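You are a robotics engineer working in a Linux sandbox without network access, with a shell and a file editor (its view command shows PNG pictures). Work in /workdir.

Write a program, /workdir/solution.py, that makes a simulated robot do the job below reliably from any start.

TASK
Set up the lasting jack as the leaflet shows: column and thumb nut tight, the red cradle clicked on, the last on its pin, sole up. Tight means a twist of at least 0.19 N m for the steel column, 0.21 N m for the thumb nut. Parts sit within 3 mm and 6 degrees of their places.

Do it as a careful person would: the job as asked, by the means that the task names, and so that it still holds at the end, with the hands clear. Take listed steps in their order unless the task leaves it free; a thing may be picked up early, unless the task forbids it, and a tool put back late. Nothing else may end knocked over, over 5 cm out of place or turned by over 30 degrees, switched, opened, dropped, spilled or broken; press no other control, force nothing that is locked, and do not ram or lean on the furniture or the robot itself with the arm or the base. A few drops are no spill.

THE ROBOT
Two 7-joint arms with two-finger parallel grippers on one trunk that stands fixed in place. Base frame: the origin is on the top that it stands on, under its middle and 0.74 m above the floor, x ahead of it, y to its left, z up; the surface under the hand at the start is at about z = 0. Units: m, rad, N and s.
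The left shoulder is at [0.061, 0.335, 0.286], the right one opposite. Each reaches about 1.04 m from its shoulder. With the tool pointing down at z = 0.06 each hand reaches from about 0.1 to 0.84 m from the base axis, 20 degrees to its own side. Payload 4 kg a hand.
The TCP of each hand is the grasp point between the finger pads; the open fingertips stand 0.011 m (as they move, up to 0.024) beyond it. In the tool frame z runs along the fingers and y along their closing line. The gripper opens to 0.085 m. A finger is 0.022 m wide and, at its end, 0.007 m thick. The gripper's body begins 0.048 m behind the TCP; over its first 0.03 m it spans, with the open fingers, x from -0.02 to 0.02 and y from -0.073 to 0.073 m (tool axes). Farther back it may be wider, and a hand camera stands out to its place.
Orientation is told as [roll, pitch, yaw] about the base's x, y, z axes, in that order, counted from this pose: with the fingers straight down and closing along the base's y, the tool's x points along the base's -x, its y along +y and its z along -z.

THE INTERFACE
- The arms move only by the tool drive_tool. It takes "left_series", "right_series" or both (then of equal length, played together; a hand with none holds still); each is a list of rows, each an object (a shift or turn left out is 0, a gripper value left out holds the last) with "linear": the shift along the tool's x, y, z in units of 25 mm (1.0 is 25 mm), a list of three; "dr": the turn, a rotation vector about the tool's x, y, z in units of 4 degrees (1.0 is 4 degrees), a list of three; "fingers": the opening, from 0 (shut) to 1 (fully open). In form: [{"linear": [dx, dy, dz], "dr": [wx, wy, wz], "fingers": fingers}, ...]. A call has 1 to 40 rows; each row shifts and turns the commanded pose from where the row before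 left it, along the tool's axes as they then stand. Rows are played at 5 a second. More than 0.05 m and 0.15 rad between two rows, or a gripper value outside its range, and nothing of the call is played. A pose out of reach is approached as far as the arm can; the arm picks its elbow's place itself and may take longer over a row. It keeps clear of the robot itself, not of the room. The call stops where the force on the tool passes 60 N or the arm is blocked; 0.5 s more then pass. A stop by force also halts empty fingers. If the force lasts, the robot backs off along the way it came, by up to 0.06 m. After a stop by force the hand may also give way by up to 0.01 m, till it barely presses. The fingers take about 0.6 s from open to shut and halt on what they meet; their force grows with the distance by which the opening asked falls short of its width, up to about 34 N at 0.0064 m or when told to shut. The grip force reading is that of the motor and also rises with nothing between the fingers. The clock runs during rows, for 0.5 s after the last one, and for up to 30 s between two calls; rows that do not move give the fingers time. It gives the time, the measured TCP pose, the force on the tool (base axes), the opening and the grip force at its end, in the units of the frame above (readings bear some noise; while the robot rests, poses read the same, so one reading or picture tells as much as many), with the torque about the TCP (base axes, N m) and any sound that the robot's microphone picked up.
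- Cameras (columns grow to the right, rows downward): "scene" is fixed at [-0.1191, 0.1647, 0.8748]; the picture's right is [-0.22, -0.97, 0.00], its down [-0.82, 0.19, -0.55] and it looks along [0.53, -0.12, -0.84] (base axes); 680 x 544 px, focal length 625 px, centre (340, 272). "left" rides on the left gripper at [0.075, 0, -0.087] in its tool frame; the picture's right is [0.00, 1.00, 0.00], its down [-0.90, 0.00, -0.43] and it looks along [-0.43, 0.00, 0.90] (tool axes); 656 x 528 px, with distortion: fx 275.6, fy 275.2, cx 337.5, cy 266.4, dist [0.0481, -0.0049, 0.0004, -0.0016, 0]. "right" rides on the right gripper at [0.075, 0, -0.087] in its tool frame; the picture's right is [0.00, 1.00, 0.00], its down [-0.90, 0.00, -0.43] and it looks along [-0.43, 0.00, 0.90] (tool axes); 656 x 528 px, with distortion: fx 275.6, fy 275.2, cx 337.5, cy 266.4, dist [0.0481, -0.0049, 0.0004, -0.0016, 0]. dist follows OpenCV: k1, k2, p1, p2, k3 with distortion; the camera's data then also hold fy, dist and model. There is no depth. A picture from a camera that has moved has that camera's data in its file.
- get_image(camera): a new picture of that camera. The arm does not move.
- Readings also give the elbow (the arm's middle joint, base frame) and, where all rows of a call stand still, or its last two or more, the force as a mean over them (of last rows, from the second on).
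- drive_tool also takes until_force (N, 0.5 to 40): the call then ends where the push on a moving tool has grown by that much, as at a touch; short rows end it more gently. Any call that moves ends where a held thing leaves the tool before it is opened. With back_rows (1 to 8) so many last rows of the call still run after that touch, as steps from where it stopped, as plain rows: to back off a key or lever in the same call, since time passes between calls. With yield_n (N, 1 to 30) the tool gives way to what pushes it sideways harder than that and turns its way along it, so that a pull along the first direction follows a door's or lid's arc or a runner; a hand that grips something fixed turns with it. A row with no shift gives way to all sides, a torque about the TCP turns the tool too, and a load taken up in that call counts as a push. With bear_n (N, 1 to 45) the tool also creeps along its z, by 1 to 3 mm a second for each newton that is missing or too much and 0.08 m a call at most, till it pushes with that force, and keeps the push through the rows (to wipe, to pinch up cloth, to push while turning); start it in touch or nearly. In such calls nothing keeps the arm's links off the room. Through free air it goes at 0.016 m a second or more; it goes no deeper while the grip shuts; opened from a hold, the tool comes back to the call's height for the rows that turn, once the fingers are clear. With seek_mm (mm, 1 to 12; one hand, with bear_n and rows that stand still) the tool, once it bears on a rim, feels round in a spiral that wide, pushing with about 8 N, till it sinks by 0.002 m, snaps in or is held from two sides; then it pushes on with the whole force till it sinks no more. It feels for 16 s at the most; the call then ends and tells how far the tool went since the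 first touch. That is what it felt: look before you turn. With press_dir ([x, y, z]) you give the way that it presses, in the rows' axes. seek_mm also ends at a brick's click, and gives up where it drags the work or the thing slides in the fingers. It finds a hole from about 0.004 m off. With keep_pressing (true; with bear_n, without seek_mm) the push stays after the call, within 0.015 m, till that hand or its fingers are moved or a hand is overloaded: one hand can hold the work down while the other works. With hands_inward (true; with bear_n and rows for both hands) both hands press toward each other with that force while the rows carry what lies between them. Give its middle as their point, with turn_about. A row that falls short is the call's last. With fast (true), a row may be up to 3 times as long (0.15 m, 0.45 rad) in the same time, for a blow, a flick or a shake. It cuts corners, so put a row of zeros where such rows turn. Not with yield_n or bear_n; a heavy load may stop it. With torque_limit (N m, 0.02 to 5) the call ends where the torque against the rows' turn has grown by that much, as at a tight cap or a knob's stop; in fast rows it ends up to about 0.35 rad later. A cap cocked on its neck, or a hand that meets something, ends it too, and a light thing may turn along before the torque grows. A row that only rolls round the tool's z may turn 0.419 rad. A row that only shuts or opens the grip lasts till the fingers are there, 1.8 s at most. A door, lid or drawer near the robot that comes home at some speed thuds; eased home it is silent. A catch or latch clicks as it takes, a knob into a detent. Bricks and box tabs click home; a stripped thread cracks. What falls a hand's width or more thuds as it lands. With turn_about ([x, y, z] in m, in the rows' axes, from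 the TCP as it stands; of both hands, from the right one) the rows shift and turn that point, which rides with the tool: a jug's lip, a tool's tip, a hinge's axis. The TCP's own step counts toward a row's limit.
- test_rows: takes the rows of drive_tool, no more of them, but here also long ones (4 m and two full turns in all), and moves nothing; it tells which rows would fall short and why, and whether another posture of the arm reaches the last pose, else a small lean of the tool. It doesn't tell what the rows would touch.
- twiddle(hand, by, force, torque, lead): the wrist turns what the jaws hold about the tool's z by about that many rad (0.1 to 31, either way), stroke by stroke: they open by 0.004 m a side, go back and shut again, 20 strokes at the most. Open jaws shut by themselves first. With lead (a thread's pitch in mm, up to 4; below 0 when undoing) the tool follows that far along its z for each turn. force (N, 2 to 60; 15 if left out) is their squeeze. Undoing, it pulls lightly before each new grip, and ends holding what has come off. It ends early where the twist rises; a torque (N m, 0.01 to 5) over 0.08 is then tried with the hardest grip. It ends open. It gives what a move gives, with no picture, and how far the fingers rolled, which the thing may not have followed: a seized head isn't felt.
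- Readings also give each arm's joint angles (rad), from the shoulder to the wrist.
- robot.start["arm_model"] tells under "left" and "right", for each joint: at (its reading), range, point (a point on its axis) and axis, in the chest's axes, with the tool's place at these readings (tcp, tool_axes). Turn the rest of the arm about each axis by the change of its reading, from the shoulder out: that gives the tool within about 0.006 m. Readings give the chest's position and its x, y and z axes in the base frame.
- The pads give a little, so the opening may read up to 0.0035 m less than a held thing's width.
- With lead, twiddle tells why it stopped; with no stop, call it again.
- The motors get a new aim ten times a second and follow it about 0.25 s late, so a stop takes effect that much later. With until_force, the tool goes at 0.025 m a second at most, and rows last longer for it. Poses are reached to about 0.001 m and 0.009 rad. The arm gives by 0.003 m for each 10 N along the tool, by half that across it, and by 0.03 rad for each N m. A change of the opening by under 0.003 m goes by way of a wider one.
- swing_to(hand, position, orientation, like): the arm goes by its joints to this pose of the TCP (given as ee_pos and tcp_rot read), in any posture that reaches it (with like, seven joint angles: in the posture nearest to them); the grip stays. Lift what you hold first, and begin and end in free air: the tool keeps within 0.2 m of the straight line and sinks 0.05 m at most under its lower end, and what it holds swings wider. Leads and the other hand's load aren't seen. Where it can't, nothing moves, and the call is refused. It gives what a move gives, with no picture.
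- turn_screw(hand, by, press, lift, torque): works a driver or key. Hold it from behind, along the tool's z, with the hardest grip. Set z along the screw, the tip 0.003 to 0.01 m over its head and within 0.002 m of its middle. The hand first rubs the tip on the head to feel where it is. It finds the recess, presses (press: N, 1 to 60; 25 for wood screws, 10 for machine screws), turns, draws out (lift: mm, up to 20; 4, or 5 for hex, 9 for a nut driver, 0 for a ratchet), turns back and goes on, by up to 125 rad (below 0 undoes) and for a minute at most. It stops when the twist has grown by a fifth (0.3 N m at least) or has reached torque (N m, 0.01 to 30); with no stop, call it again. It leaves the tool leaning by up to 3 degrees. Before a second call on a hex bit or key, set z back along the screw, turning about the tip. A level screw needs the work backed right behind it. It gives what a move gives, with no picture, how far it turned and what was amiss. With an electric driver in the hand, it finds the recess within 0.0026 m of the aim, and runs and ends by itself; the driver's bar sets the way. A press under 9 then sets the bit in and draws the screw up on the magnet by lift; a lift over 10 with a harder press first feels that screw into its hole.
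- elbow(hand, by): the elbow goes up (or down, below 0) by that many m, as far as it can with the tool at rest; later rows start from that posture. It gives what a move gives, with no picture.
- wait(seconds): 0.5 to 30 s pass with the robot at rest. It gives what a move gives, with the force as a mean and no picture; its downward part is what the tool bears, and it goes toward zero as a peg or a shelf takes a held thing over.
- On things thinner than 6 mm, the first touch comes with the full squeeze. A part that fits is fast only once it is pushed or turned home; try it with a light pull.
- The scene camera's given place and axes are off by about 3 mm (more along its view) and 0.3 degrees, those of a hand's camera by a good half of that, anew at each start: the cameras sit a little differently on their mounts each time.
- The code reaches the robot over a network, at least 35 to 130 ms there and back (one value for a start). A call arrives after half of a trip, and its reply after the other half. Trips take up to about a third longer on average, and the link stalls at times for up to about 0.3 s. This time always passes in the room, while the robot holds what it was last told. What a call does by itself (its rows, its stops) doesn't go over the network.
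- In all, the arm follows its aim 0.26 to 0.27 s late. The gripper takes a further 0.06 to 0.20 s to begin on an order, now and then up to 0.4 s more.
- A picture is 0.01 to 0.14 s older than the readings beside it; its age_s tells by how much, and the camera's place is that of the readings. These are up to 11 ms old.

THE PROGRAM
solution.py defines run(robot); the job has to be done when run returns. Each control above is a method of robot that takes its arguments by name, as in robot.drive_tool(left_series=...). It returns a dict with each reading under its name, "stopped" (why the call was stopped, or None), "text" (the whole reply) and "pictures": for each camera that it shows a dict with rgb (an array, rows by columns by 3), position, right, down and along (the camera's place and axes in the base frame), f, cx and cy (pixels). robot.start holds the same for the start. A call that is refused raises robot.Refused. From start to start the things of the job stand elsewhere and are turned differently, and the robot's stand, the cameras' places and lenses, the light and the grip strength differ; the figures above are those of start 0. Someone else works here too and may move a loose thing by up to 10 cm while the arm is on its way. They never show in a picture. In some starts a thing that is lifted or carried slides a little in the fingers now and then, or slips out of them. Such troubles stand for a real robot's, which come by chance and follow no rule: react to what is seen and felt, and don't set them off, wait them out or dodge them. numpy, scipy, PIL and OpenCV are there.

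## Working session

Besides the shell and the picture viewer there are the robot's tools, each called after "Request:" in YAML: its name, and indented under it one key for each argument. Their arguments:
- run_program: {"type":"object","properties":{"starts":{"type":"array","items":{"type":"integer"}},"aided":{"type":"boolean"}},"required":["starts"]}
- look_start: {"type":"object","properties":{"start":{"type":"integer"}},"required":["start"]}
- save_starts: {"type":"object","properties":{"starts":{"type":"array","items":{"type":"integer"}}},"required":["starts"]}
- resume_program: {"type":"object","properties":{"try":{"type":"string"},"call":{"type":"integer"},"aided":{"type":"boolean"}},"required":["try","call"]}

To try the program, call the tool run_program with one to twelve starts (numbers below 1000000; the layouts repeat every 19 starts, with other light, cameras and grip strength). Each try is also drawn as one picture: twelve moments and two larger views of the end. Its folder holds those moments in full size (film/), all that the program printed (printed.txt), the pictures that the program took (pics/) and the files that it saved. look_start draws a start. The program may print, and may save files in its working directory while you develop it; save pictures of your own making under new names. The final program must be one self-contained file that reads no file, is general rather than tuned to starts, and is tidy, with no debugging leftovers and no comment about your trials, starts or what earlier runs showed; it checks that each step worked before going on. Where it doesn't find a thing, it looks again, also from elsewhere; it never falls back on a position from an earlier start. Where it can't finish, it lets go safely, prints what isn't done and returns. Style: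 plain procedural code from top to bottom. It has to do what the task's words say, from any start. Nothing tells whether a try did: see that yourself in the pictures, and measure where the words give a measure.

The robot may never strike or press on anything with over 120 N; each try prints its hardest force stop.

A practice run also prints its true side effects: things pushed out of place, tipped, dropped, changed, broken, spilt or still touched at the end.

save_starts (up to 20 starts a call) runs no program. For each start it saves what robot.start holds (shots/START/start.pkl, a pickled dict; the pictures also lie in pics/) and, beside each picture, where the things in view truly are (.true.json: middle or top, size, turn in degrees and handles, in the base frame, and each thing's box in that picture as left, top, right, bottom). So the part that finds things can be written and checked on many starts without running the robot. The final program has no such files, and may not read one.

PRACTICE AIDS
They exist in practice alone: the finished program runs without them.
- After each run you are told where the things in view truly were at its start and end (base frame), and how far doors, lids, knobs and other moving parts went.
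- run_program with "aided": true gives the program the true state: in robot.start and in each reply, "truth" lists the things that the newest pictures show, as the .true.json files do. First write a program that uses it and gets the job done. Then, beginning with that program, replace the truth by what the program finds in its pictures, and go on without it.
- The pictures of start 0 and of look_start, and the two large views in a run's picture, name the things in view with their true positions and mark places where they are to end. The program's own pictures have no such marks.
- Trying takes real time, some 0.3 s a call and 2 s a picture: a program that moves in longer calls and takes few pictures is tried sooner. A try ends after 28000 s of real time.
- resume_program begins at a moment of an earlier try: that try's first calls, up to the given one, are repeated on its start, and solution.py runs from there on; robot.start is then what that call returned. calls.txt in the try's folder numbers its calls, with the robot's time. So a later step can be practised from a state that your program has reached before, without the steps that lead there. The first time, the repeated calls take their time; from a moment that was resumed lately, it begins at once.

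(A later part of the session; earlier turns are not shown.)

```bash
cd /workdir; cat src/d_look.py
```

```text
# ---------------------------------------------------------------- looking around

SURE = 0.36  # the agreement from which on a pose is believed
SIGHT = unit(np.array([-0.2, 0.0, 1.0]))  # in the tool frame: the middle of the view past the fingers


def leaning(azimuth, tilt, yaw):
    """A tool orientation: pointing down at this yaw, then tilted to point toward the azimuth."""
    return pose(turn=tilt * np.array([np.sin(azimuth), -np.cos(azimuth), 0])) @ spin(yaw) @ DOWN


ORIENTATIONS = [leaning(azimuth, tilt, yaw) for tilt in (0, 0.45, 0.9)
                for azimuth in np.arange(8 if tilt else 1) * np.pi / 4 for yaw in np.arange(12) * np.pi / 6]


def apart(A, B):
    """The angle between two orientations."""
    return np.arccos(np.clip((np.trace(A[:3, :3].T @ B[:3, :3]) - 1) / 2, -1, 1))


def ready(hand):
    """Gets the other arm out of the way and opens this hand."""
    park(OTHER[hand])
    if opening(hand) < OPEN - 0.003:
        set_fingers(hand, OPEN)


def parked_arm(hand):
    return arm_balls(hand, PARKED, OPEN)


def look(hand, target, distance, cost):
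    """A list with a picture of the target from the cheapest orientation that is free to take, if there is one."""
    balls, packed = obstacles(hand, other_arm=parked_arm(OTHER[hand])), pack(hand_boxes(OPEN))
    screens = balls[(np.linalg.norm(balls[:, :3] - target, axis=1) > 0.05) & (balls[:, 2] > 0.05)]
    for R in sorted(ORIENTATIONS, key=cost):
        sight = R[:3, :3] @ SIGHT
        T = pose(target - distance * sight) @ R @ pose(-CAMERA_AT)
        along = np.clip((target - screens[:, :3]) @ sight, 0, distance)
        if (np.linalg.norm(target - along[:, None] * sight - screens[:, :3], axis=1) - screens[:, 3]).min() < 0.015:
            continue
        for q in postures(hand, T, (0.0, 0.3, -0.3)):
            if T[2, 3] > 0.14 and arm_gap(hand, q, packed, balls) > 0.03:
                ready(hand)
                travel(hand, q)
                return [take_picture(hand)]
    return []


def look_again(target, distance, earlier):
    """A picture of the target from a direction unlike those of the earlier ones."""
    sights = [unit(target - camera_pose(picture)[:3, 3]) for picture in earlier]

    def remoteness(hand):
        return (np.linalg.norm(target[:2] - ARM[hand]["shoulder"][:2])
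                + 0.25 * (np.abs(joints(hand) - PARKED).max() < 0.15))

    for hand in sorted(HANDS, key=remoteness):
        pictures = look(hand, target, distance, lambda R: 0.3 * apart(R, tool(hand)) + 2 * R[2, 2] + sum(
            8 * max(0, 0.6 - np.linalg.norm(R[:3, :3] @ SIGHT - sight)) for sight in sights))
        if pictures:
            return pictures
    return []


def overview(hand, shift=0.0):
    """Pictures of the whole bench from this hand, taken from well above all that can stand on it."""
    ready(hand)
    pictures = []
    for eye, azimuth, tilt, yaw in (((0.48, 0.20, 0.50), -0.13, 0.64, np.pi), ((0.45, 0.14, 0.48), -0.5, 0.17, np.pi),
                                    ((0.30, 0.14, 0.50), -2.3, 0.15, np.pi), ((0.30, 0.27, 0.50), 1.6, 0.5, 4.2)):
        side = SIDE[hand]
        T = pose((eye[0] - shift, side * (eye[1] - shift), eye[2])) @ leaning(side * azimuth, tilt, side * yaw)
        for q in postures(hand, T @ pose(-CAMERA_AT)):
            travel(hand, q)
            pictures.append(take_picture(hand))
            break
    return pictures


def calibrate(pictures):
    """Fits the plate's pose and the cameras' mounts together."""
    cameras = HANDS + ("scene",)

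    def mount(x, camera):
        return pose(*x[3 + 6 * cameras.index(camera):][:6].reshape(2, 3))

    def plate(x):
        return WHERE["plate"] @ pose((x[0], x[1], 0), (0, 0, x[2]))

    spread = np.r_[0.005, 0.005, 0.03, np.repeat([0.002, 0.003, 0.002, 0.003, 0.004, 0.006], 3)]
    x = fit_edges("plate", pictures, lambda x, p: inverse(p["place"] @ mount(x, p["camera"])) @ plate(x),
                  spread, (8, 5, 3, 2, 1.5, 1.5))
    WHERE["plate"] = plate(x)
    MOUNT.update({camera: mount(x, camera) for camera in cameras})


def find_workplace():
    """Finds the plate, the leaflet and the bench's edges and calibrates the cameras; gives the pictures taken."""
    park("left")
    pictures = [take_picture("scene")]
    for shift in (0.0, 0.06, -0.04):
        pictures += overview("right", shift) + overview("left", shift)
        T, worth = find("plate", pictures)
        if worth < 0.3:
            continue
        WHERE["plate"] = T
        if not map_bench(pictures):
            continue
        heading, close = np.arctan2(T[1, 0], T[0, 0]), []
        for hand in HANDS:
            for distance, tilt, yaw in ((0.27, 0, -np.pi / 2), (0.3, 0.45, np.pi), (0.27, 0, np.pi / 2)):
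                wanted = leaning(-SIDE[hand] * np.pi / 2, tilt, heading + yaw)
                close += look(hand, apply(T, PLATE_TOP * UP), distance, lambda R: apart(R, wanted))
        pictures += close
        calibrate(pictures)
        if agreement("plate", WHERE["plate"], close) > SURE:
            return pictures
        MOUNT.clear()
    raise Trouble("the plate and the leaflet were not both found")


def survey():
    """Finds out where everything stands."""
    for hand in HANDS:
        glide(hand, raised(tool(hand), max(0.0, 0.36 - tool(hand)[2, 3])), 0.04)
    pictures = find_workplace()
    for name in ("last", "cradle", "slide", "column", "nut", "pin", "spacer", "holder"):
        T, worth = find(name, pictures)
        if worth > SURE:
            WHERE[name] = T
        elif name in ORDER:
            MISSING[name] = (WHERE["plate"] if T is None else T)[:3, 3]


def lose(name):
    MISSING[name] = centre(name, WHERE.pop(name)) * (1, 1, 0)


def in_full_view(name, picture):
    """Whether the picture shows the part's place from near by, with nothing in front of it."""
    view, distance = inverse(camera_pose(picture)), gap(camera_pose(picture), WHERE[name])
    at = pixels(picture, apply(view @ WHERE[name], MODEL[name]["cloud"]))
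    others = np.vstack([apply(view @ T, MODEL[other]["cloud"]) for other, T in WHERE.items() if other != name])
    others = pixels(picture, others[np.linalg.norm(others, axis=1) < distance])
    covered = np.all((others > at.min(0)) & (others < at.max(0)), axis=1).any()
    return distance < 0.45 and shown(picture, at).mean() > 0.9 and not covered


def review(pictures, but):
    """Notes the loose parts that the pictures no longer show at their places."""
    for name in ORDER:
        if name in WHERE and name not in DONE and name != but and len(SETBACKS) < 4:
            matches = [colour_match(name, picture, *probes(name, WHERE[name], picture)[:2])
                       for picture in pictures if in_full_view(name, picture)]
            if matches and max(matches) < 0.1:
                lose(name)


def on_its_way(name, pictures):
    """The part's likeliest pose on the line along which it is fitted, and how well that agrees."""
    views, best = best_views(centre(name, seat(name)), pictures, 3), (seat(name), 0.0)
    for height in np.arange(0, ENTRY[name] + 0.002, 0.004):
        T = refine(name, raised(seat(name), height), views, (4e-4, 4e-4, 0.004, 0.005, 0.005, 0.03), (3, 2, 1.5))
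        worth = agreement(name, T, views)
        if worth > best[1] + 0.04:
            best = (T, worth)
    return best


def search(name):
    """Looks for a part where it was last known, from several sides, and then all over the bench."""
    rests, pictures, near = resting_poses(name), [], MISSING[name]
    for stage in range(9):
        if stage in (4, 6):
            pictures += overview(HANDS[stage == 6], 0.03)
        else:
            pictures += look_again(near + 0.02 * UP, 0.4 if stage == 2 else 0.3, pictures[-3:])
        T, worth = max(find(name, pictures, rests), on_its_way(name, pictures), key=lambda f: f[1])
        if worth < 0.22:
            continue
        near = centre(name, T) * (1, 1, 0)
        views = [p for p in best_views(centre(name, T), pictures, 3) if gap(camera_pose(p), T) < 0.45]
        if len(views) > 1:
            level, free = best_fit(name, T, views), best_fit(name, T, views, LOOSE)
            T, worth = free if free[1] > level[1] + 0.06 else level
            if worth > (0.5 if stage < 3 else SURE):
                WHERE[name] = T
                del MISSING[name]
                review(pictures, name)
                return
    raise Trouble(f"the {name} was not found")
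```

```bash
cd /workdir; cat src/e_plan.py
```

```text
# ---------------------------------------------------------------- planning grasps

# Where a part can be gripped (mm): the point between the pads, the axis they close along (None: any
# across a round part), its width there, how far the fingertips go past the point, and a cost.
# Grips that cost less than 1 also serve for fitting the part.
GRIPS = {
    "column": [((0, 0, 60), None, 33, 13, 0), ((0, 0, 40), None, 32, 12, 1), ((0, 0, 27), None, 32, 12, 1)],
    "pin": [((0, 0, 41), None, 9.4, 10.5, 0), ((0, 0, 8), None, 11.4, 6, 1), ((0, 0, 24), None, 25, 5, 1.5)],
    "slide": [((-35, 0, 92), 1, 18, 12, 0), ((-35, 0, 92), 0, 18, 12, 0.7), ((-35, 0, 45), 1, 18, 8, 1.5),
              ((-35, 0, 45), 0, 18, 8, 1.5), ((-5, 0, 5), 1, 30, 4, 2), ((-5, 0, 5), 2, 10, 10, 2)],
    "spacer": [((0, 0, 4.5), None, 26, 3, 0), ((0, 0, 4.5), 2, 9, 8, 3)],
    "nut": [((0, 0, 12), None, 32, 7, 0), ((0, 0, 9), 2, 18, 8, 3)],
    "cradle": [((0, 0, 9), 0, 22, 7, 0), ((0, 0, 11), 1, 58, 7, 0.9), ((0, 23, 10), 0, 22, 5, 2),
               ((0, -23, 10), 0, 22, 5, 2), ((0, 0, 8), 2, 16, 8, 2)],
    "last": [((-16, 0, 9), 1, 55, 9, 0), ((-44, 0.4, 9), 1, 54, 9, 0.3), ((36, 0.8, 9), 1, 66, 8, 2),
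             ((-30, 0, 33), 2, 66, 9, 1), ((-52, 0, 33), 2, 66, 9, 1)],
}
TILTS = ((0,), (0.35, -0.35), (0.6, -0.6), (0.8, -0.8), (1.0, -1.0))
HOVER = 0.09  # how far back from a part the hand waits and looks
PLAY = 0.014  # how much wider than a part the fingers stand beside it


def grips(name, T, tilts=(0,)):
    """Ways to take the part as it lies at T, with the tool tilted by these angles from upright."""
    found, floor = [], apply(T, MODEL[name]["vertices"])[:, 2].min()
    for point, axis, width, past, cost in GRIPS[name]:
        point, width = apply(T, np.array(point) / 1000), width / 1000
        lever = np.linalg.norm((point - centre(name, T))[:2])
        if axis is not None:
            lines = [T[:3, axis], -T[:3, axis]]
        elif abs(T[2, 2]) > 0.95:
            lines = [(T @ turn)[:3, 1] for turn in symmetries(name)]
        else:
            lines = [side * unit(np.cross(T[:3, 2], UP)) for side in (1, -1)]
        for line, tilt in product(lines, tilts):
            if abs(line[2]) > 0.6:
                continue
            along = pose(turn=tilt * line)[:3, :3] @ unit(line * line[2] - UP)
            if tilt == 0 and abs(along @ T[:3, 2]) > 0.9:
                along = T[:3, 2] * np.sign(along @ T[:3, 2])
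            lowest = point[2] - 0.011 * abs(np.cross(line, along)[2]) - (width / 2 + 0.015) * abs(line[2])
            deepest = min(past / 1000, (lowest - floor - 0.0025) / -along[2])
            for reach, extra in ((deepest, 0), (deepest - 0.005, 1.5)):
                if reach > (0.0015 if extra else -0.005 * abs(tilt)):
                    grasp = inverse(T) @ pointing(point + along * (reach - fingertip(width)), along, line)
                    found.append(dict(name=name, grasp=grasp, width=width, fits=cost < 1,
                                      cost=cost + extra + 2 * abs(tilt) + 40 * lever))
    return found


def spread_for(grip):
    return min(OPEN, grip["width"] + PLAY)


def spread_hand(grip):
    return pack(hand_boxes(spread_for(grip)))


def reach_in(hand, goal, grip, balls, then=()):
    """A posture from which the hand can go straight in to this pose and on, or None."""
    for back in (HOVER, HOVER + 0.05, HOVER - 0.03):
        for q in islice(postures(hand, backed(goal, back)), 3):
            if (arm_gap(hand, q, pack(hand_boxes(OPEN)), balls) > 0.012
                    and drivable(hand, q, [goal, *then], spread_hand(grip), balls, 0.0015) is not None):
                return q
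    return None


def effort(hand, q):
    """How awkward a posture is to take; after setbacks, chance has a say, so that other ways get tried."""
    cramped = np.maximum(0, np.abs(q) - (ARM[hand]["range"][:, 1] - 0.25)).sum()
    return (0.25 * np.abs(q - joints(hand)) @ (1, 1, 1, 1, 0.5, 0.5, 0.3) + 0.3 * abs(q[2]) + 3 * cramped
            + 0.4 * RANDOM.random() * max(0, len(SETBACKS) - 1))


def picks(name, T, suits, count, levels=TILTS):
    """Yields ways to lift the part from T with a grip that suits: hand, grip and the posture to begin in."""
    own = as_balls(apply(T, MODEL[name]["cloud"]))
    balls = {hand: obstacles(hand, (name,), parked_arm(OTHER[hand])) for hand in HANDS}
    for tilts in levels:
        rated = []
        for grip in grips(name, T, tilts):
            goal = T @ grip["grasp"]
            hands = [hand for hand in HANDS if suits(hand, grip)]
            if hands and box_gap(goal, pack(hand_boxes(grip["width"] + 0.004)), own) > 0:
                room = box_gap(goal, spread_hand(grip), balls[hands[0]])
                rated += [(grip["cost"] + effort(hand, q) + 300 * max(0, 0.01 - room), hand, grip)
                          for hand in hands if room > 0.0015 for q in islice(postures(hand, goal), 1)]
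        ways = ((hand, grip, reach_in(hand, T @ grip["grasp"], grip, balls[hand], [raised(T @ grip["grasp"], 0.04)]))
                for _, hand, grip in sorted(rated, key=lambda r: r[0])[:24])
        yield from islice((way for way in ways if way[2] is not None), count)


def remembering(test):
    """A test of a hand with a grip, made to remember its answers; turns of a round part make no difference."""
    known = {}

    def remembered(hand, grip):
        rows = grip["grasp"][2:3] if MODEL[grip["name"]]["round"] else grip["grasp"][:3]
        key = (hand, grip["width"], *np.round(rows * (1, 1, 1, 5), 2).ravel())
        if key not in known:
            known[key] = bool(test(hand, grip))
        return known[key]

    return remembered


def fitting(hand, grip):
    """How this hand can bring the part it holds so to its seat: the seat, a posture and the stroke for screwing."""
    name, grasp = grip["name"], grip["grasp"]
    if not grip["fits"] or (seat(name) @ grasp)[2, 2] > (-0.99 if name in THREAD else -0.88):
        return None
    balls = obstacles(hand, (name,), parked_arm(OTHER[hand]))
    seats = [seat(name) @ turn for turn in symmetries(name)]
    room = np.array([box_gap(T @ grasp, spread_hand(grip), balls) for T in seats])
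    for steps in (8, 6, 5, 4, 3) if name in THREAD else (0,):
        stroke, rated = steps * np.pi / 12, []
        for k, T in enumerate(seats):
            least = room[np.arange(k - steps, k + 1)].min()
            if least > (0.004 if steps else 0.0015):
                rated += [(effort(hand, q) + 300 * max(0, 0.008 - least), k, q)
                          for q in islice(postures(hand, raised(T, ENTRY[name] + 0.04) @ grasp), 2)]
        for _, k, q in sorted(rated, key=lambda r: r[0])[:12]:
            goal = seats[k] @ grasp
            moves = [goal, goal @ spin(stroke / 2), goal @ spin(stroke), backed(goal @ spin(stroke), HOVER)]
            if drivable(hand, q, moves, spread_hand(grip), balls, 0.0015) is not None:
                return seats[k], q, stroke
    return None


def takes_beside(grip, T):
    """The best grips for the part standing at T which the other hand can take while it is held with this grip."""
    giving = [hand_balls(backed(grip["grasp"], back), grip["width"] + PLAY * share)
              for back, share in ((0, 0), (0, 1), (0.015, 1), (0.04, 1))]

    def clear(take):
        shut = pack(hand_boxes(take["width"]))
        return (all(box_gap(backed(take["grasp"], back), spread_hand(take), giving[0]) > 0.003
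                    for back in (0, 0.015, 0.04))
                and all(box_gap(take["grasp"], shut, balls) > 0.003 for balls in giving)
                and box_gap(backed(take["grasp"], HOVER), pack(hand_boxes(OPEN)), giving[0]) > 0.012)

    return [take for take in grips(grip["name"], T) if take["fits"] and clear(take)]


def meeting(giver, grip, takes):
    """Where the other hand can take the part over with one of these grips: both postures and its grip, or None."""
    name, taker, grasp = grip["name"], OTHER[giver], grip["grasp"]
    around = obstacles(giver, (name,), parked_arm(taker))
    loaded = pack(hand_boxes(grip["width"]) + part_boxes(name, grasp))
    giving = hand_balls(grasp, grip["width"])
    takes = sorted(takes, key=lambda t: t["cost"] - 100 * box_gap(t["grasp"], pack(hand_boxes(t["width"])), giving))
    for height in (0.21, 0.29, 0.37):
        rated = []
        for take, x, roll in product(takes[:4], (0.3, 0.38, 0.46), (0.1, 0.8, -0.8, 1.4, -1.4, 3.0, 2.4, -2.4)):
            # The two tools come from the sides, and from ahead or above where they are not opposed.
            a, b = grasp[:3, 2], take["grasp"][:3, 2]
            across = unit(a - b)
            common = unit(a + b) if a @ b > -0.98 else unit(np.cross(across, grasp[:3, 1]))
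            wanted = np.array([0, -SIDE[giver], 0]), np.array([np.sin(roll), 0, -np.cos(roll)])
            T = pointing((x, 0, height), *wanted) @ inverse(pointing(MODEL[name]["centre"], across, common))
            rated += [(take["cost"] + effort(giver, q) + effort(taker, other), T, q, take)
                      for q in islice(postures(giver, T @ grasp), 1)
                      for other in islice(postures(taker, T @ take["grasp"]), 1)]
        for _, T, q, take in sorted(rated, key=lambda r: r[0])[:8]:
            if (arm_gap(giver, q, loaded, around) > 0.03
                    and drivable(giver, q, [backed(T @ grasp, HOVER)], spread_hand(grip), around, 0.02) is not None):
                balls = obstacles(taker, (name,), arm_balls(giver, q, grip["width"]))
                q_take = reach_in(taker, T @ take["grasp"], take, balls)
                if q_take is not None:
                    return q, q_take, take
    return None


def free_spots(near, count):
    """Places on the bench with room for any part, the handiest first."""
    balls = np.vstack([stand_balls()] + [as_balls(apply(T, MODEL[n]["cloud"][::3])) for n, T in WHERE.items()])
    balls = balls[balls[:, 2] < 0.3]
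    rated, spots = [], []
    for x, y in product(np.arange(0.1, 0.7, 0.03), np.arange(-0.6, 0.61, 0.03)):
        spot = np.array([x, y, 0])
        room = (np.hypot(balls[:, 0] - x, balls[:, 1] - y) - balls[:, 3]).min()
        if room > 0.05 and on_bench(spot, 0.1):
            rated.append((0.3 * np.linalg.norm(spot - near * (1, 1, 0)) + np.hypot(x - 0.36, y)
                          - 4 * min(room, 0.11), spot))
    for _, spot in sorted(rated, key=lambda r: r[0]):
        if len(spots) < count and all(np.linalg.norm(spot - other) > 0.07 for other in spots):
            spots.append(spot)
    return spots


def can_rest(grip, rest):
    """Whether the hand stays above the bench when the part it holds so rests on it in this way."""
    return lowest_point(rest @ grip["grasp"], spread_hand(grip), ROOM["planes"][0]) > 0.0015


def putting(hand, grip, near, rest, useful=lambda T: True, spots=8):
    """Where this hand can put down the part that it holds so: its pose and a posture, or None."""
    name, grasp = grip["name"], grip["grasp"]
    balls = obstacles(hand, (name,), parked_arm(OTHER[hand]))
    loaded = pack(hand_boxes(spread_for(grip)) + part_boxes(name, grasp))
    for spot in free_spots(near, spots) if can_rest(grip, rest) else []:
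        rated = []
        for yaw in np.arange(12) * np.pi / 6:
            T = pose(spot) @ spin(yaw) @ pose(-centre(name, rest) * (1, 1, 0)) @ rest
            if box_gap(T @ grasp, loaded, balls) > 0.02:
                rated += [(effort(hand, q), T, q) for q in islice(postures(hand, raised(T, 0.04) @ grasp), 1)]
        for _, T, q in sorted(rated, key=lambda r: r[0])[:2]:
            moves = [T @ grasp, backed(T @ grasp, HOVER)]
            if drivable(hand, q, moves, spread_hand(grip), balls, 0.0015) is not None and useful(T):
                return T, q
    return None


def lowered(name, T):
    """The pose brought over the origin and down till the part touches the bench."""
    R = pose(turn=T[:3, :3])
    return raised(R, -apply(R, MODEL[name]["vertices"])[:, 2].min())


# A plan tells the hand, grip and posture with which a part is picked up; under "takes" the grips with
# one of which the other hand takes it over; and under "rest" how it is then put down for another go.

def plan_straight(name, T, can_fit):
    """Picking the part up so that it can be fitted as it is held."""
    for hand, grip, q in picks(name, T, can_fit, 1, TILTS[:2]):
        return dict(hand=hand, grip=grip, q=q)
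    return None


def plan_passing(name, T, can_fit):
    """Picking the part up and passing it to the other hand, which takes it the way it is fitted."""
    def takes(hand, grip):
        return [take for take in takes_beside(grip, seat(name)) if can_fit(OTHER[hand], take)]

    for hand, grip, q in picks(name, T, remembering(takes), 2, TILTS[:3]):
        if meeting(hand, grip, takes(hand, grip)):
            return dict(hand=hand, grip=grip, q=q, takes=takes(hand, grip))
    return None


def plan_moving(name, T, can_fit):
    """Picking the part up and putting it down the right way up where it is easier to take."""
    def useful(there):
        return plan_passing(name, there, can_fit) if name == "last" else plan_straight(name, there, can_fit)

    for hand, grip, q in picks(name, T, lambda _, grip: can_rest(grip, np.eye(4)), 3):
        if putting(hand, grip, T[:3, 3], np.eye(4), useful):
            return dict(hand=hand, grip=grip, q=q, rest=np.eye(4), useful=useful)
    return None


def plan_righting(name, T, _):
    """Picking the part up and passing it to the other hand, which puts it down the right way up."""
    def takes(_, grip):
        return takes_beside(grip, np.eye(4))

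    for hand, grip, q in picks(name, T, remembering(takes), 2, TILTS[:3]) if T[2, 2] < 0.9 else []:
        if meeting(hand, grip, takes(hand, grip)):
            return dict(hand=hand, grip=grip, q=q, takes=takes(hand, grip), rest=np.eye(4))
    return None


def plan_clearing(name, T, _):
    """Picking the part up anyhow and putting it down in the open as it lay."""
    for hand, grip, q in picks(name, T, lambda *_: True, 3):
        if putting(hand, grip, T[:3, 3], lowered(name, T)):
            return dict(hand=hand, grip=grip, q=q, rest=lowered(name, T))
    return None


def plan_for(name):
    """The simplest plan that gets the part on; where it is hemmed in, a plan that moves a neighbour."""
    can_fit, T = remembering(fitting), WHERE[name]
    turning = (plan_passing, plan_moving) if name == "last" else (plan_moving, plan_passing)
    for make in (plan_straight, *turning, plan_righting, plan_clearing):
        plan = make(name, T, can_fit)
        if plan:
            return plan
    distances = {other: np.linalg.norm(centre(other, WHERE[other]) - centre(name, T)) - MODEL[other]["size"] / 2
                 for other in ORDER if other in WHERE and other not in DONE and other != name}
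    for other in sorted(distances, key=distances.get):
        plan = distances[other] < 0.11 and plan_clearing(other, WHERE[other], None)
        if plan:
            return plan
    raise Trouble(f"no hand can take the {name} as it lies")
```

```bash
cd /workdir; cat src/f_job.py
```

```text
# ---------------------------------------------------------------- handling the parts

def go_in(hand, goal, grip):
    """Brings the open fingers round a part, gently."""
    set_fingers(hand, spread_for(grip))
    if not (settle(hand, backed(goal, 0.035), 0.001) and settle(hand, goal, 0.0006)):
        glide(hand, backed(goal, HOVER))
        raise Trouble(f"the fingers met something on their way to the {grip['name']}")


def close_on(hand, grip, T):
    """Shuts the fingers on the part at T and notes how they hold it."""
    set_fingers(hand, 0)
    found = opening(hand)
    if not -0.006 < found - grip["width"] < 0.004:
        set_fingers(hand, spread_for(grip))
        glide(hand, backed(tool(hand), HOVER))
        raise Trouble(f"the fingers closed to {found * 1000:.0f} mm, which is not the {grip['name']}")
    # The pads turn and centre the part; only what lies along them stays as it was.
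    off = inverse(T @ grip["grasp"]) @ tool(hand)
    along_pads = pose(off[:3, 3] * (1, 0, 1), turn_between(np.eye(4), off) * (0, 1, 0))
    HELD[hand] = dict(grip, grasp=grip["grasp"] @ along_pads)


def rise(hand, most=0.2):
    """Lifts the hand straight up until it and its load are clear of their neighbours."""
    T, q, balls, packed = tool(hand), joints(hand), obstacles(hand), carried_boxes(hand)
    height = 0.04
    for higher in np.arange(0.04, most, 0.02):
        q = drivable(hand, q, [raised(T, higher)], packed, balls, -1)
        if q is None:
            break
        height = higher
        if arm_gap(hand, q, packed, balls) > 0.022:
            break
    lift(hand, height)


def lift(hand, height):
    """Lifts the held part, but leaves it where it is if it is caught."""
    stopped = glide(hand, raised(tool(hand), height), until_force=14)
    check_hold(hand)
    if stopped:
        name = HELD[hand]["name"]
        let_go(hand)
        raise Trouble(f"the {name} did not come free")


def pick_up(hand, grip, q):
    """Lifts a part after a last look at it and at its neighbours."""
    name = grip["name"]
    ready(hand)
    travel(hand, q)
    picture = take_picture(hand)
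    T, worth = best_fit(name, WHERE[name], [picture])
    shifted = gap(T, WHERE[name]) > 0.004 or apart(T, WHERE[name]) > 0.1
    if worth < SURE - 0.05 or shifted and worth < 0.5:
        lose(name)
    else:
        WHERE[name] = T
    review([picture], name)
    if shifted or MISSING:
        raise Trouble(f"the {' and the '.join(MISSING) or name} did not lie as expected")
    go_in(hand, T @ grip["grasp"], grip)
    close_on(hand, grip, T)
    del WHERE[name]
    rise(hand)


def check_grasp(hand, others=()):
    """Looks whether the part has slid in the fingers, with this hand's camera and in the other pictures."""
    name = HELD[hand]["name"]
    picture = take_picture(hand)
    check_hold(hand)
    spread = (0.005, 0.002, 0.005, 0.08, 0.1, 0.05) if name == "last" else (0.004, 0.0003, 0.004, 0.01, 0.06, 0.01)
    before = held_pose(hand)
    after, worth = best_fit(name, before, [picture, *others], spread, tool(hand)[:3, :3])
    # One camera judges depth poorly, so a change counts only where it shows across the view.
    places = [pixels(picture, apply(inverse(camera_pose(picture)) @ T, MODEL[name]["skin"])) for T in (before, after)]
    change = np.linalg.norm(places[0] - places[1], axis=1).mean()
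    if worth > SURE and (change > 2.5 or name == "last"):
        HELD[hand]["grasp"] = inverse(after) @ tool(hand)


def let_go(hand):
    """Opens the fingers a little and draws the hand back."""
    WHERE[HELD[hand]["name"]] = held_pose(hand)
    set_fingers(hand, spread_for(HELD.pop(hand)))
    glide(hand, backed(tool(hand), HOVER))


def put_down(hand, rest=np.eye(4), useful=lambda T: True):
    """Sets the held part on a free place of the bench, resting in this way if it can."""
    park(OTHER[hand])
    grip = HELD[hand]
    name, near = grip["name"], tool(hand)[:3, 3]
    others = resting_poses(name) + [lowered(name, held_pose(hand))]
    found = putting(hand, grip, near, rest, useful)
    found = found or next(filter(None, (putting(hand, grip, near, other, spots=20) for other in others)), None)
    if found is None:
        raise Trouble(f"there is no place to put the {name} down")
    T, q = found
    travel(hand, q)
    check_grasp(hand)
    if settle(hand, raised(T, 0.012) @ grip["grasp"], 0.001):
        glide(hand, raised(T, -0.006) @ grip["grasp"], 0.002, until_force=4)
    check_hold(hand)
    let_go(hand)
    WHERE[name] = pose(WHERE[name][:3, 3] * (1, 1, 0) + T[2, 3] * UP, T[:3, :3])


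def pass_over(giver, takes):
    """Hands the held part to the other hand, which takes it with one of these grips."""
    taker, name = OTHER[giver], HELD[giver]["name"]
    found = meeting(giver, HELD[giver], takes)
    if found is None:
        raise Trouble(f"there is no room to pass the {name} from hand to hand")
    q_give, q_take, take = found
    travel(giver, q_give)
    if opening(taker) < OPEN - 0.003:
        set_fingers(taker, OPEN)
    travel(taker, q_take)
    check_grasp(giver, [take_picture(taker)])
    T = held_pose(giver)
    go_in(taker, T @ take["grasp"], take)
    check_hold(giver)
    close_on(taker, take, T)
    set_fingers(giver, spread_for(HELD.pop(giver)))
    glide(giver, backed(tool(giver), HOVER))
    check_grasp(taker, [take_picture(giver)])
    park(giver)


def fetch(name):
    """Gets the part into a hand that can fit it, and tells which."""
    for _ in range(5):
        plan = plan_for(name)
        hand = plan["hand"]
        pick_up(hand, plan["grip"], plan["q"])
        if "takes" in plan:
            pass_over(hand, plan["takes"])
            hand = OTHER[hand]
        if "rest" not in plan:
            return hand
        put_down(hand, plan["rest"], plan.get("useful", lambda T: True))
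    raise Trouble(f"the {name} could not be brought into a hand the right way")


def free_hands():
    """After a setback: puts down what is still held, and opens and lifts the empty hands."""
    for hand in sorted(HANDS, key=HELD.__contains__):
        check_hold(hand)
        if hand in HELD:
            put_down(hand)
        elif tool(hand)[2, 3] < 0.3:
            set_fingers(hand, max(opening(hand), 0.03))
            goal = raised(tool(hand), max(0.0, 0.2 - tool(hand)[2, 3]))
            if drivable(hand, joints(hand), [goal], carried_boxes(hand), obstacles(hand), 0.002) is not None:
                glide(hand, goal)


# ---------------------------------------------------------------- fitting the parts

def off_seat(name, T):
    """How far a pose is beside and above the part's seat, and by what angle it is turned from it."""
    shift = centre(name, T) - centre(name, seat(name))
    if MODEL[name]["round"]:
        angle = np.arccos(np.clip(T[2, 2], -1, 1))
    else:
        angle = min(apart(T, seat(name) @ turn) for turn in symmetries(name))
    return np.linalg.norm(shift[:2]), shift[2], angle


def started(name, T, height):
    """Whether the part at T is in line with its seat and less than this height above it."""
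    beside, above, angle = off_seat(name, T)
    return beside < 0.0025 and -0.004 < above < height and angle < 0.08


def insert(hand, target):
    """Lowers the held part onto its stud or into its hole, as far as it slides."""
    name = HELD[hand]["name"]
    stop = THREAD[name][0] if name in THREAD else 0.0
    enough = ENTRY[name] - 0.002 if name == "cradle" else stop + 0.0015

    def above():
        check_hold(hand)
        return off_seat(name, held_pose(hand))[1]

    for width in (3, 5, 7):
        check_grasp(hand)
        grasp = HELD[hand]["grasp"]
        if settle(hand, raised(target, ENTRY[name] + 0.004) @ grasp):
            glide(hand, raised(target, stop - 0.003) @ grasp, 0.003, until_force=4)
        if above() > enough:
            drive(hand, [{}] * 10, bear_n=10, seek_mm=width, press_dir=(-tool(hand)[2, :3]).tolist())
            check_grasp(hand)
        if above() < enough + 0.001:
            return
        lift(hand, max(0.01, ENTRY[name] + 0.025 - above()))
    raise Trouble(f"the {name} did not go onto its place")


def take_in_place(name):
    """Grips a part that already sits on its stud or peg; gives the hand, its pose at the seat and the stroke."""
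    for hand, grip in product(HANDS, grips(name, seat(name))[:1]):
        found = fitting(hand, grip)
        if found:
            target, q, stroke = found
            ready(hand)
            travel(hand, q)
            T = raised(target, off_seat(name, WHERE[name])[1])
            go_in(hand, T @ grip["grasp"], grip)
            close_on(hand, grip, T)
            del WHERE[name]
            return hand, target, stroke
    raise Trouble(f"no hand can reach the {name} on the jack")


def screw_down(hand, target, stroke):
    """Screws the held part home stroke by stroke; tells whether the twist rose past what counts as tight."""
    grip = HELD[hand]
    travel_left, pitch, tight = THREAD[grip["name"]]
    start = pointing(np.r_[target[:2, 3], tool(hand)[2, 3]], -UP, unit(tool(hand)[:3, 1] * (1, 1, 0)))
    lowest = start[2, 3] - min(travel_left, max(0.0, off_seat(grip["name"], held_pose(hand))[1]) + 0.001)

    def turn(angle, step):
        """One stroke with a fresh grip; tells whether the twist stopped it."""
        here = tool(hand)
        back = rows_between(here, here @ spin(turn_between(here, start)[2]), turn_step=0.4)
        drive(hand, [{"fingers": spread_for(grip) / OPEN}] + back + [{}] * 2)
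        glide(hand, start)
        end = backed(start, -0.0005 - pitch * angle / (2 * np.pi)) @ spin(angle)
        stopped = drive(hand, [{"fingers": 0}] + rows_between(start, end, turn_step=step) + [{}],
                        torque_limit=tight + 0.08)["stopped"]
        start[2, 3] = max(lowest, start[2, 3] - pitch * abs(turn_between(start, tool(hand))[2]) / (2 * np.pi))
        check_hold(hand)
        return bool(stopped)

    for _ in range(int(1.5 * travel_left / pitch * 2 * np.pi / stroke) + 2):
        # A quick stroke may stop on a jolt, so a slower one has to confirm it.
        if turn(stroke, 0.35) and (turn(0.6, 0.05) or turn(0.7, 0.15)):
            return True
    return False


def press_home(hand):
    """Presses the held cradle down until it clicks; tells whether it did or holds against a light pull."""
    for force in (10, 18, 26):
        if not {"snap", "click"} & set(HEARD):
            drive(hand, [{}] * 6, bear_n=force, press_dir=(-tool(hand)[2, :3]).tolist())
    if {"snap", "click"} & set(HEARD):
        return True
    glide(hand, raised(tool(hand), 0.004), until_force=2.5)
    held = glide(hand, raised(tool(hand), 0.004), 0.001, until_force=2.5)
    return bool(held)


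def confirm(name, hand):
    """Checks in pictures that the part sits at its place."""
    set_fingers(hand, OPEN)
    pictures = [take_picture(hand)]
    for _ in range(3):
        T, worth = on_its_way(name, pictures)
        if worth > SURE and started(name, T, 0.0025):
            return
        pictures += look_again(centre(name, seat(name)), 0.25, pictures)
    lose(name)
    raise Trouble(f"the {name} is not seen at its place")


def fit(name):
    """Does one step of the leaflet and checks it."""
    HEARD.clear()
    for lost in sorted(MISSING, key=lambda other: other != name):
        search(lost)
    fastened = name in THREAD or name == "cradle"
    if not fastened and started(name, WHERE[name], 0.0025):
        return
    if fastened and started(name, WHERE[name], ENTRY[name] - 0.001):
        hand, target, stroke = take_in_place(name)
    else:
        hand = fetch(name)
        found = fitting(hand, HELD[hand])
        if found is None:
            raise Trouble(f"the {hand} hand cannot bring the {name} to its place")
        target, q, stroke = found
        travel(hand, q)
        insert(hand, target)
    try:
        fast = screw_down(hand, target, stroke) if name in THREAD else not fastened or press_home(hand)
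    finally:
        if hand in HELD:
            let_go(hand)
    WHERE[name] = seat(name)
    confirm(name, hand)
    if not fast:
        raise Trouble(f"the {name} is not fast yet")


def assemble():
    """Works through the steps in their order, with fresh attempts where one fails."""
    for name in ORDER:
        SETBACKS.clear()
        while name not in DONE:
            try:
                if SETBACKS:
                    free_hands()
                fit(name)
                WHERE[name] = seat(name)
                DONE.append(name)
            except Trouble as trouble:
                print(f"Setback: {trouble}.")
                SETBACKS.append(trouble)
                if len(SETBACKS) > 9:
                    raise


def withdraw():
    """Leaves nothing in the hands and takes both arms away from the work."""
    for step, *arguments in ((free_hands,), (free_hands,), (park, "left"), (park, "right")):
        try:
            if step is park or HELD:
                step(*arguments)
        except Trouble as trouble:
            print(f"While withdrawing: {trouble}.")


def run(robot):
    for state in (READ, MOUNT, ROOM, WHERE, HELD, MISSING, DONE, SETBACKS):
        state.clear()
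    LINK["robot"] = robot
    READ.update(robot.start)
    learn_arms(robot.start)
    ROOM["planes"] = np.array([np.r_[UP, 0]])
    try:
        survey()
        assemble()
    except Trouble as trouble:
        print(f"Giving up: {trouble}.")
    withdraw()
    missing = [name for name in ORDER if name not in DONE]
    print(f"Not done: {', '.join(missing)}." if missing else "The jack is set up.")
```

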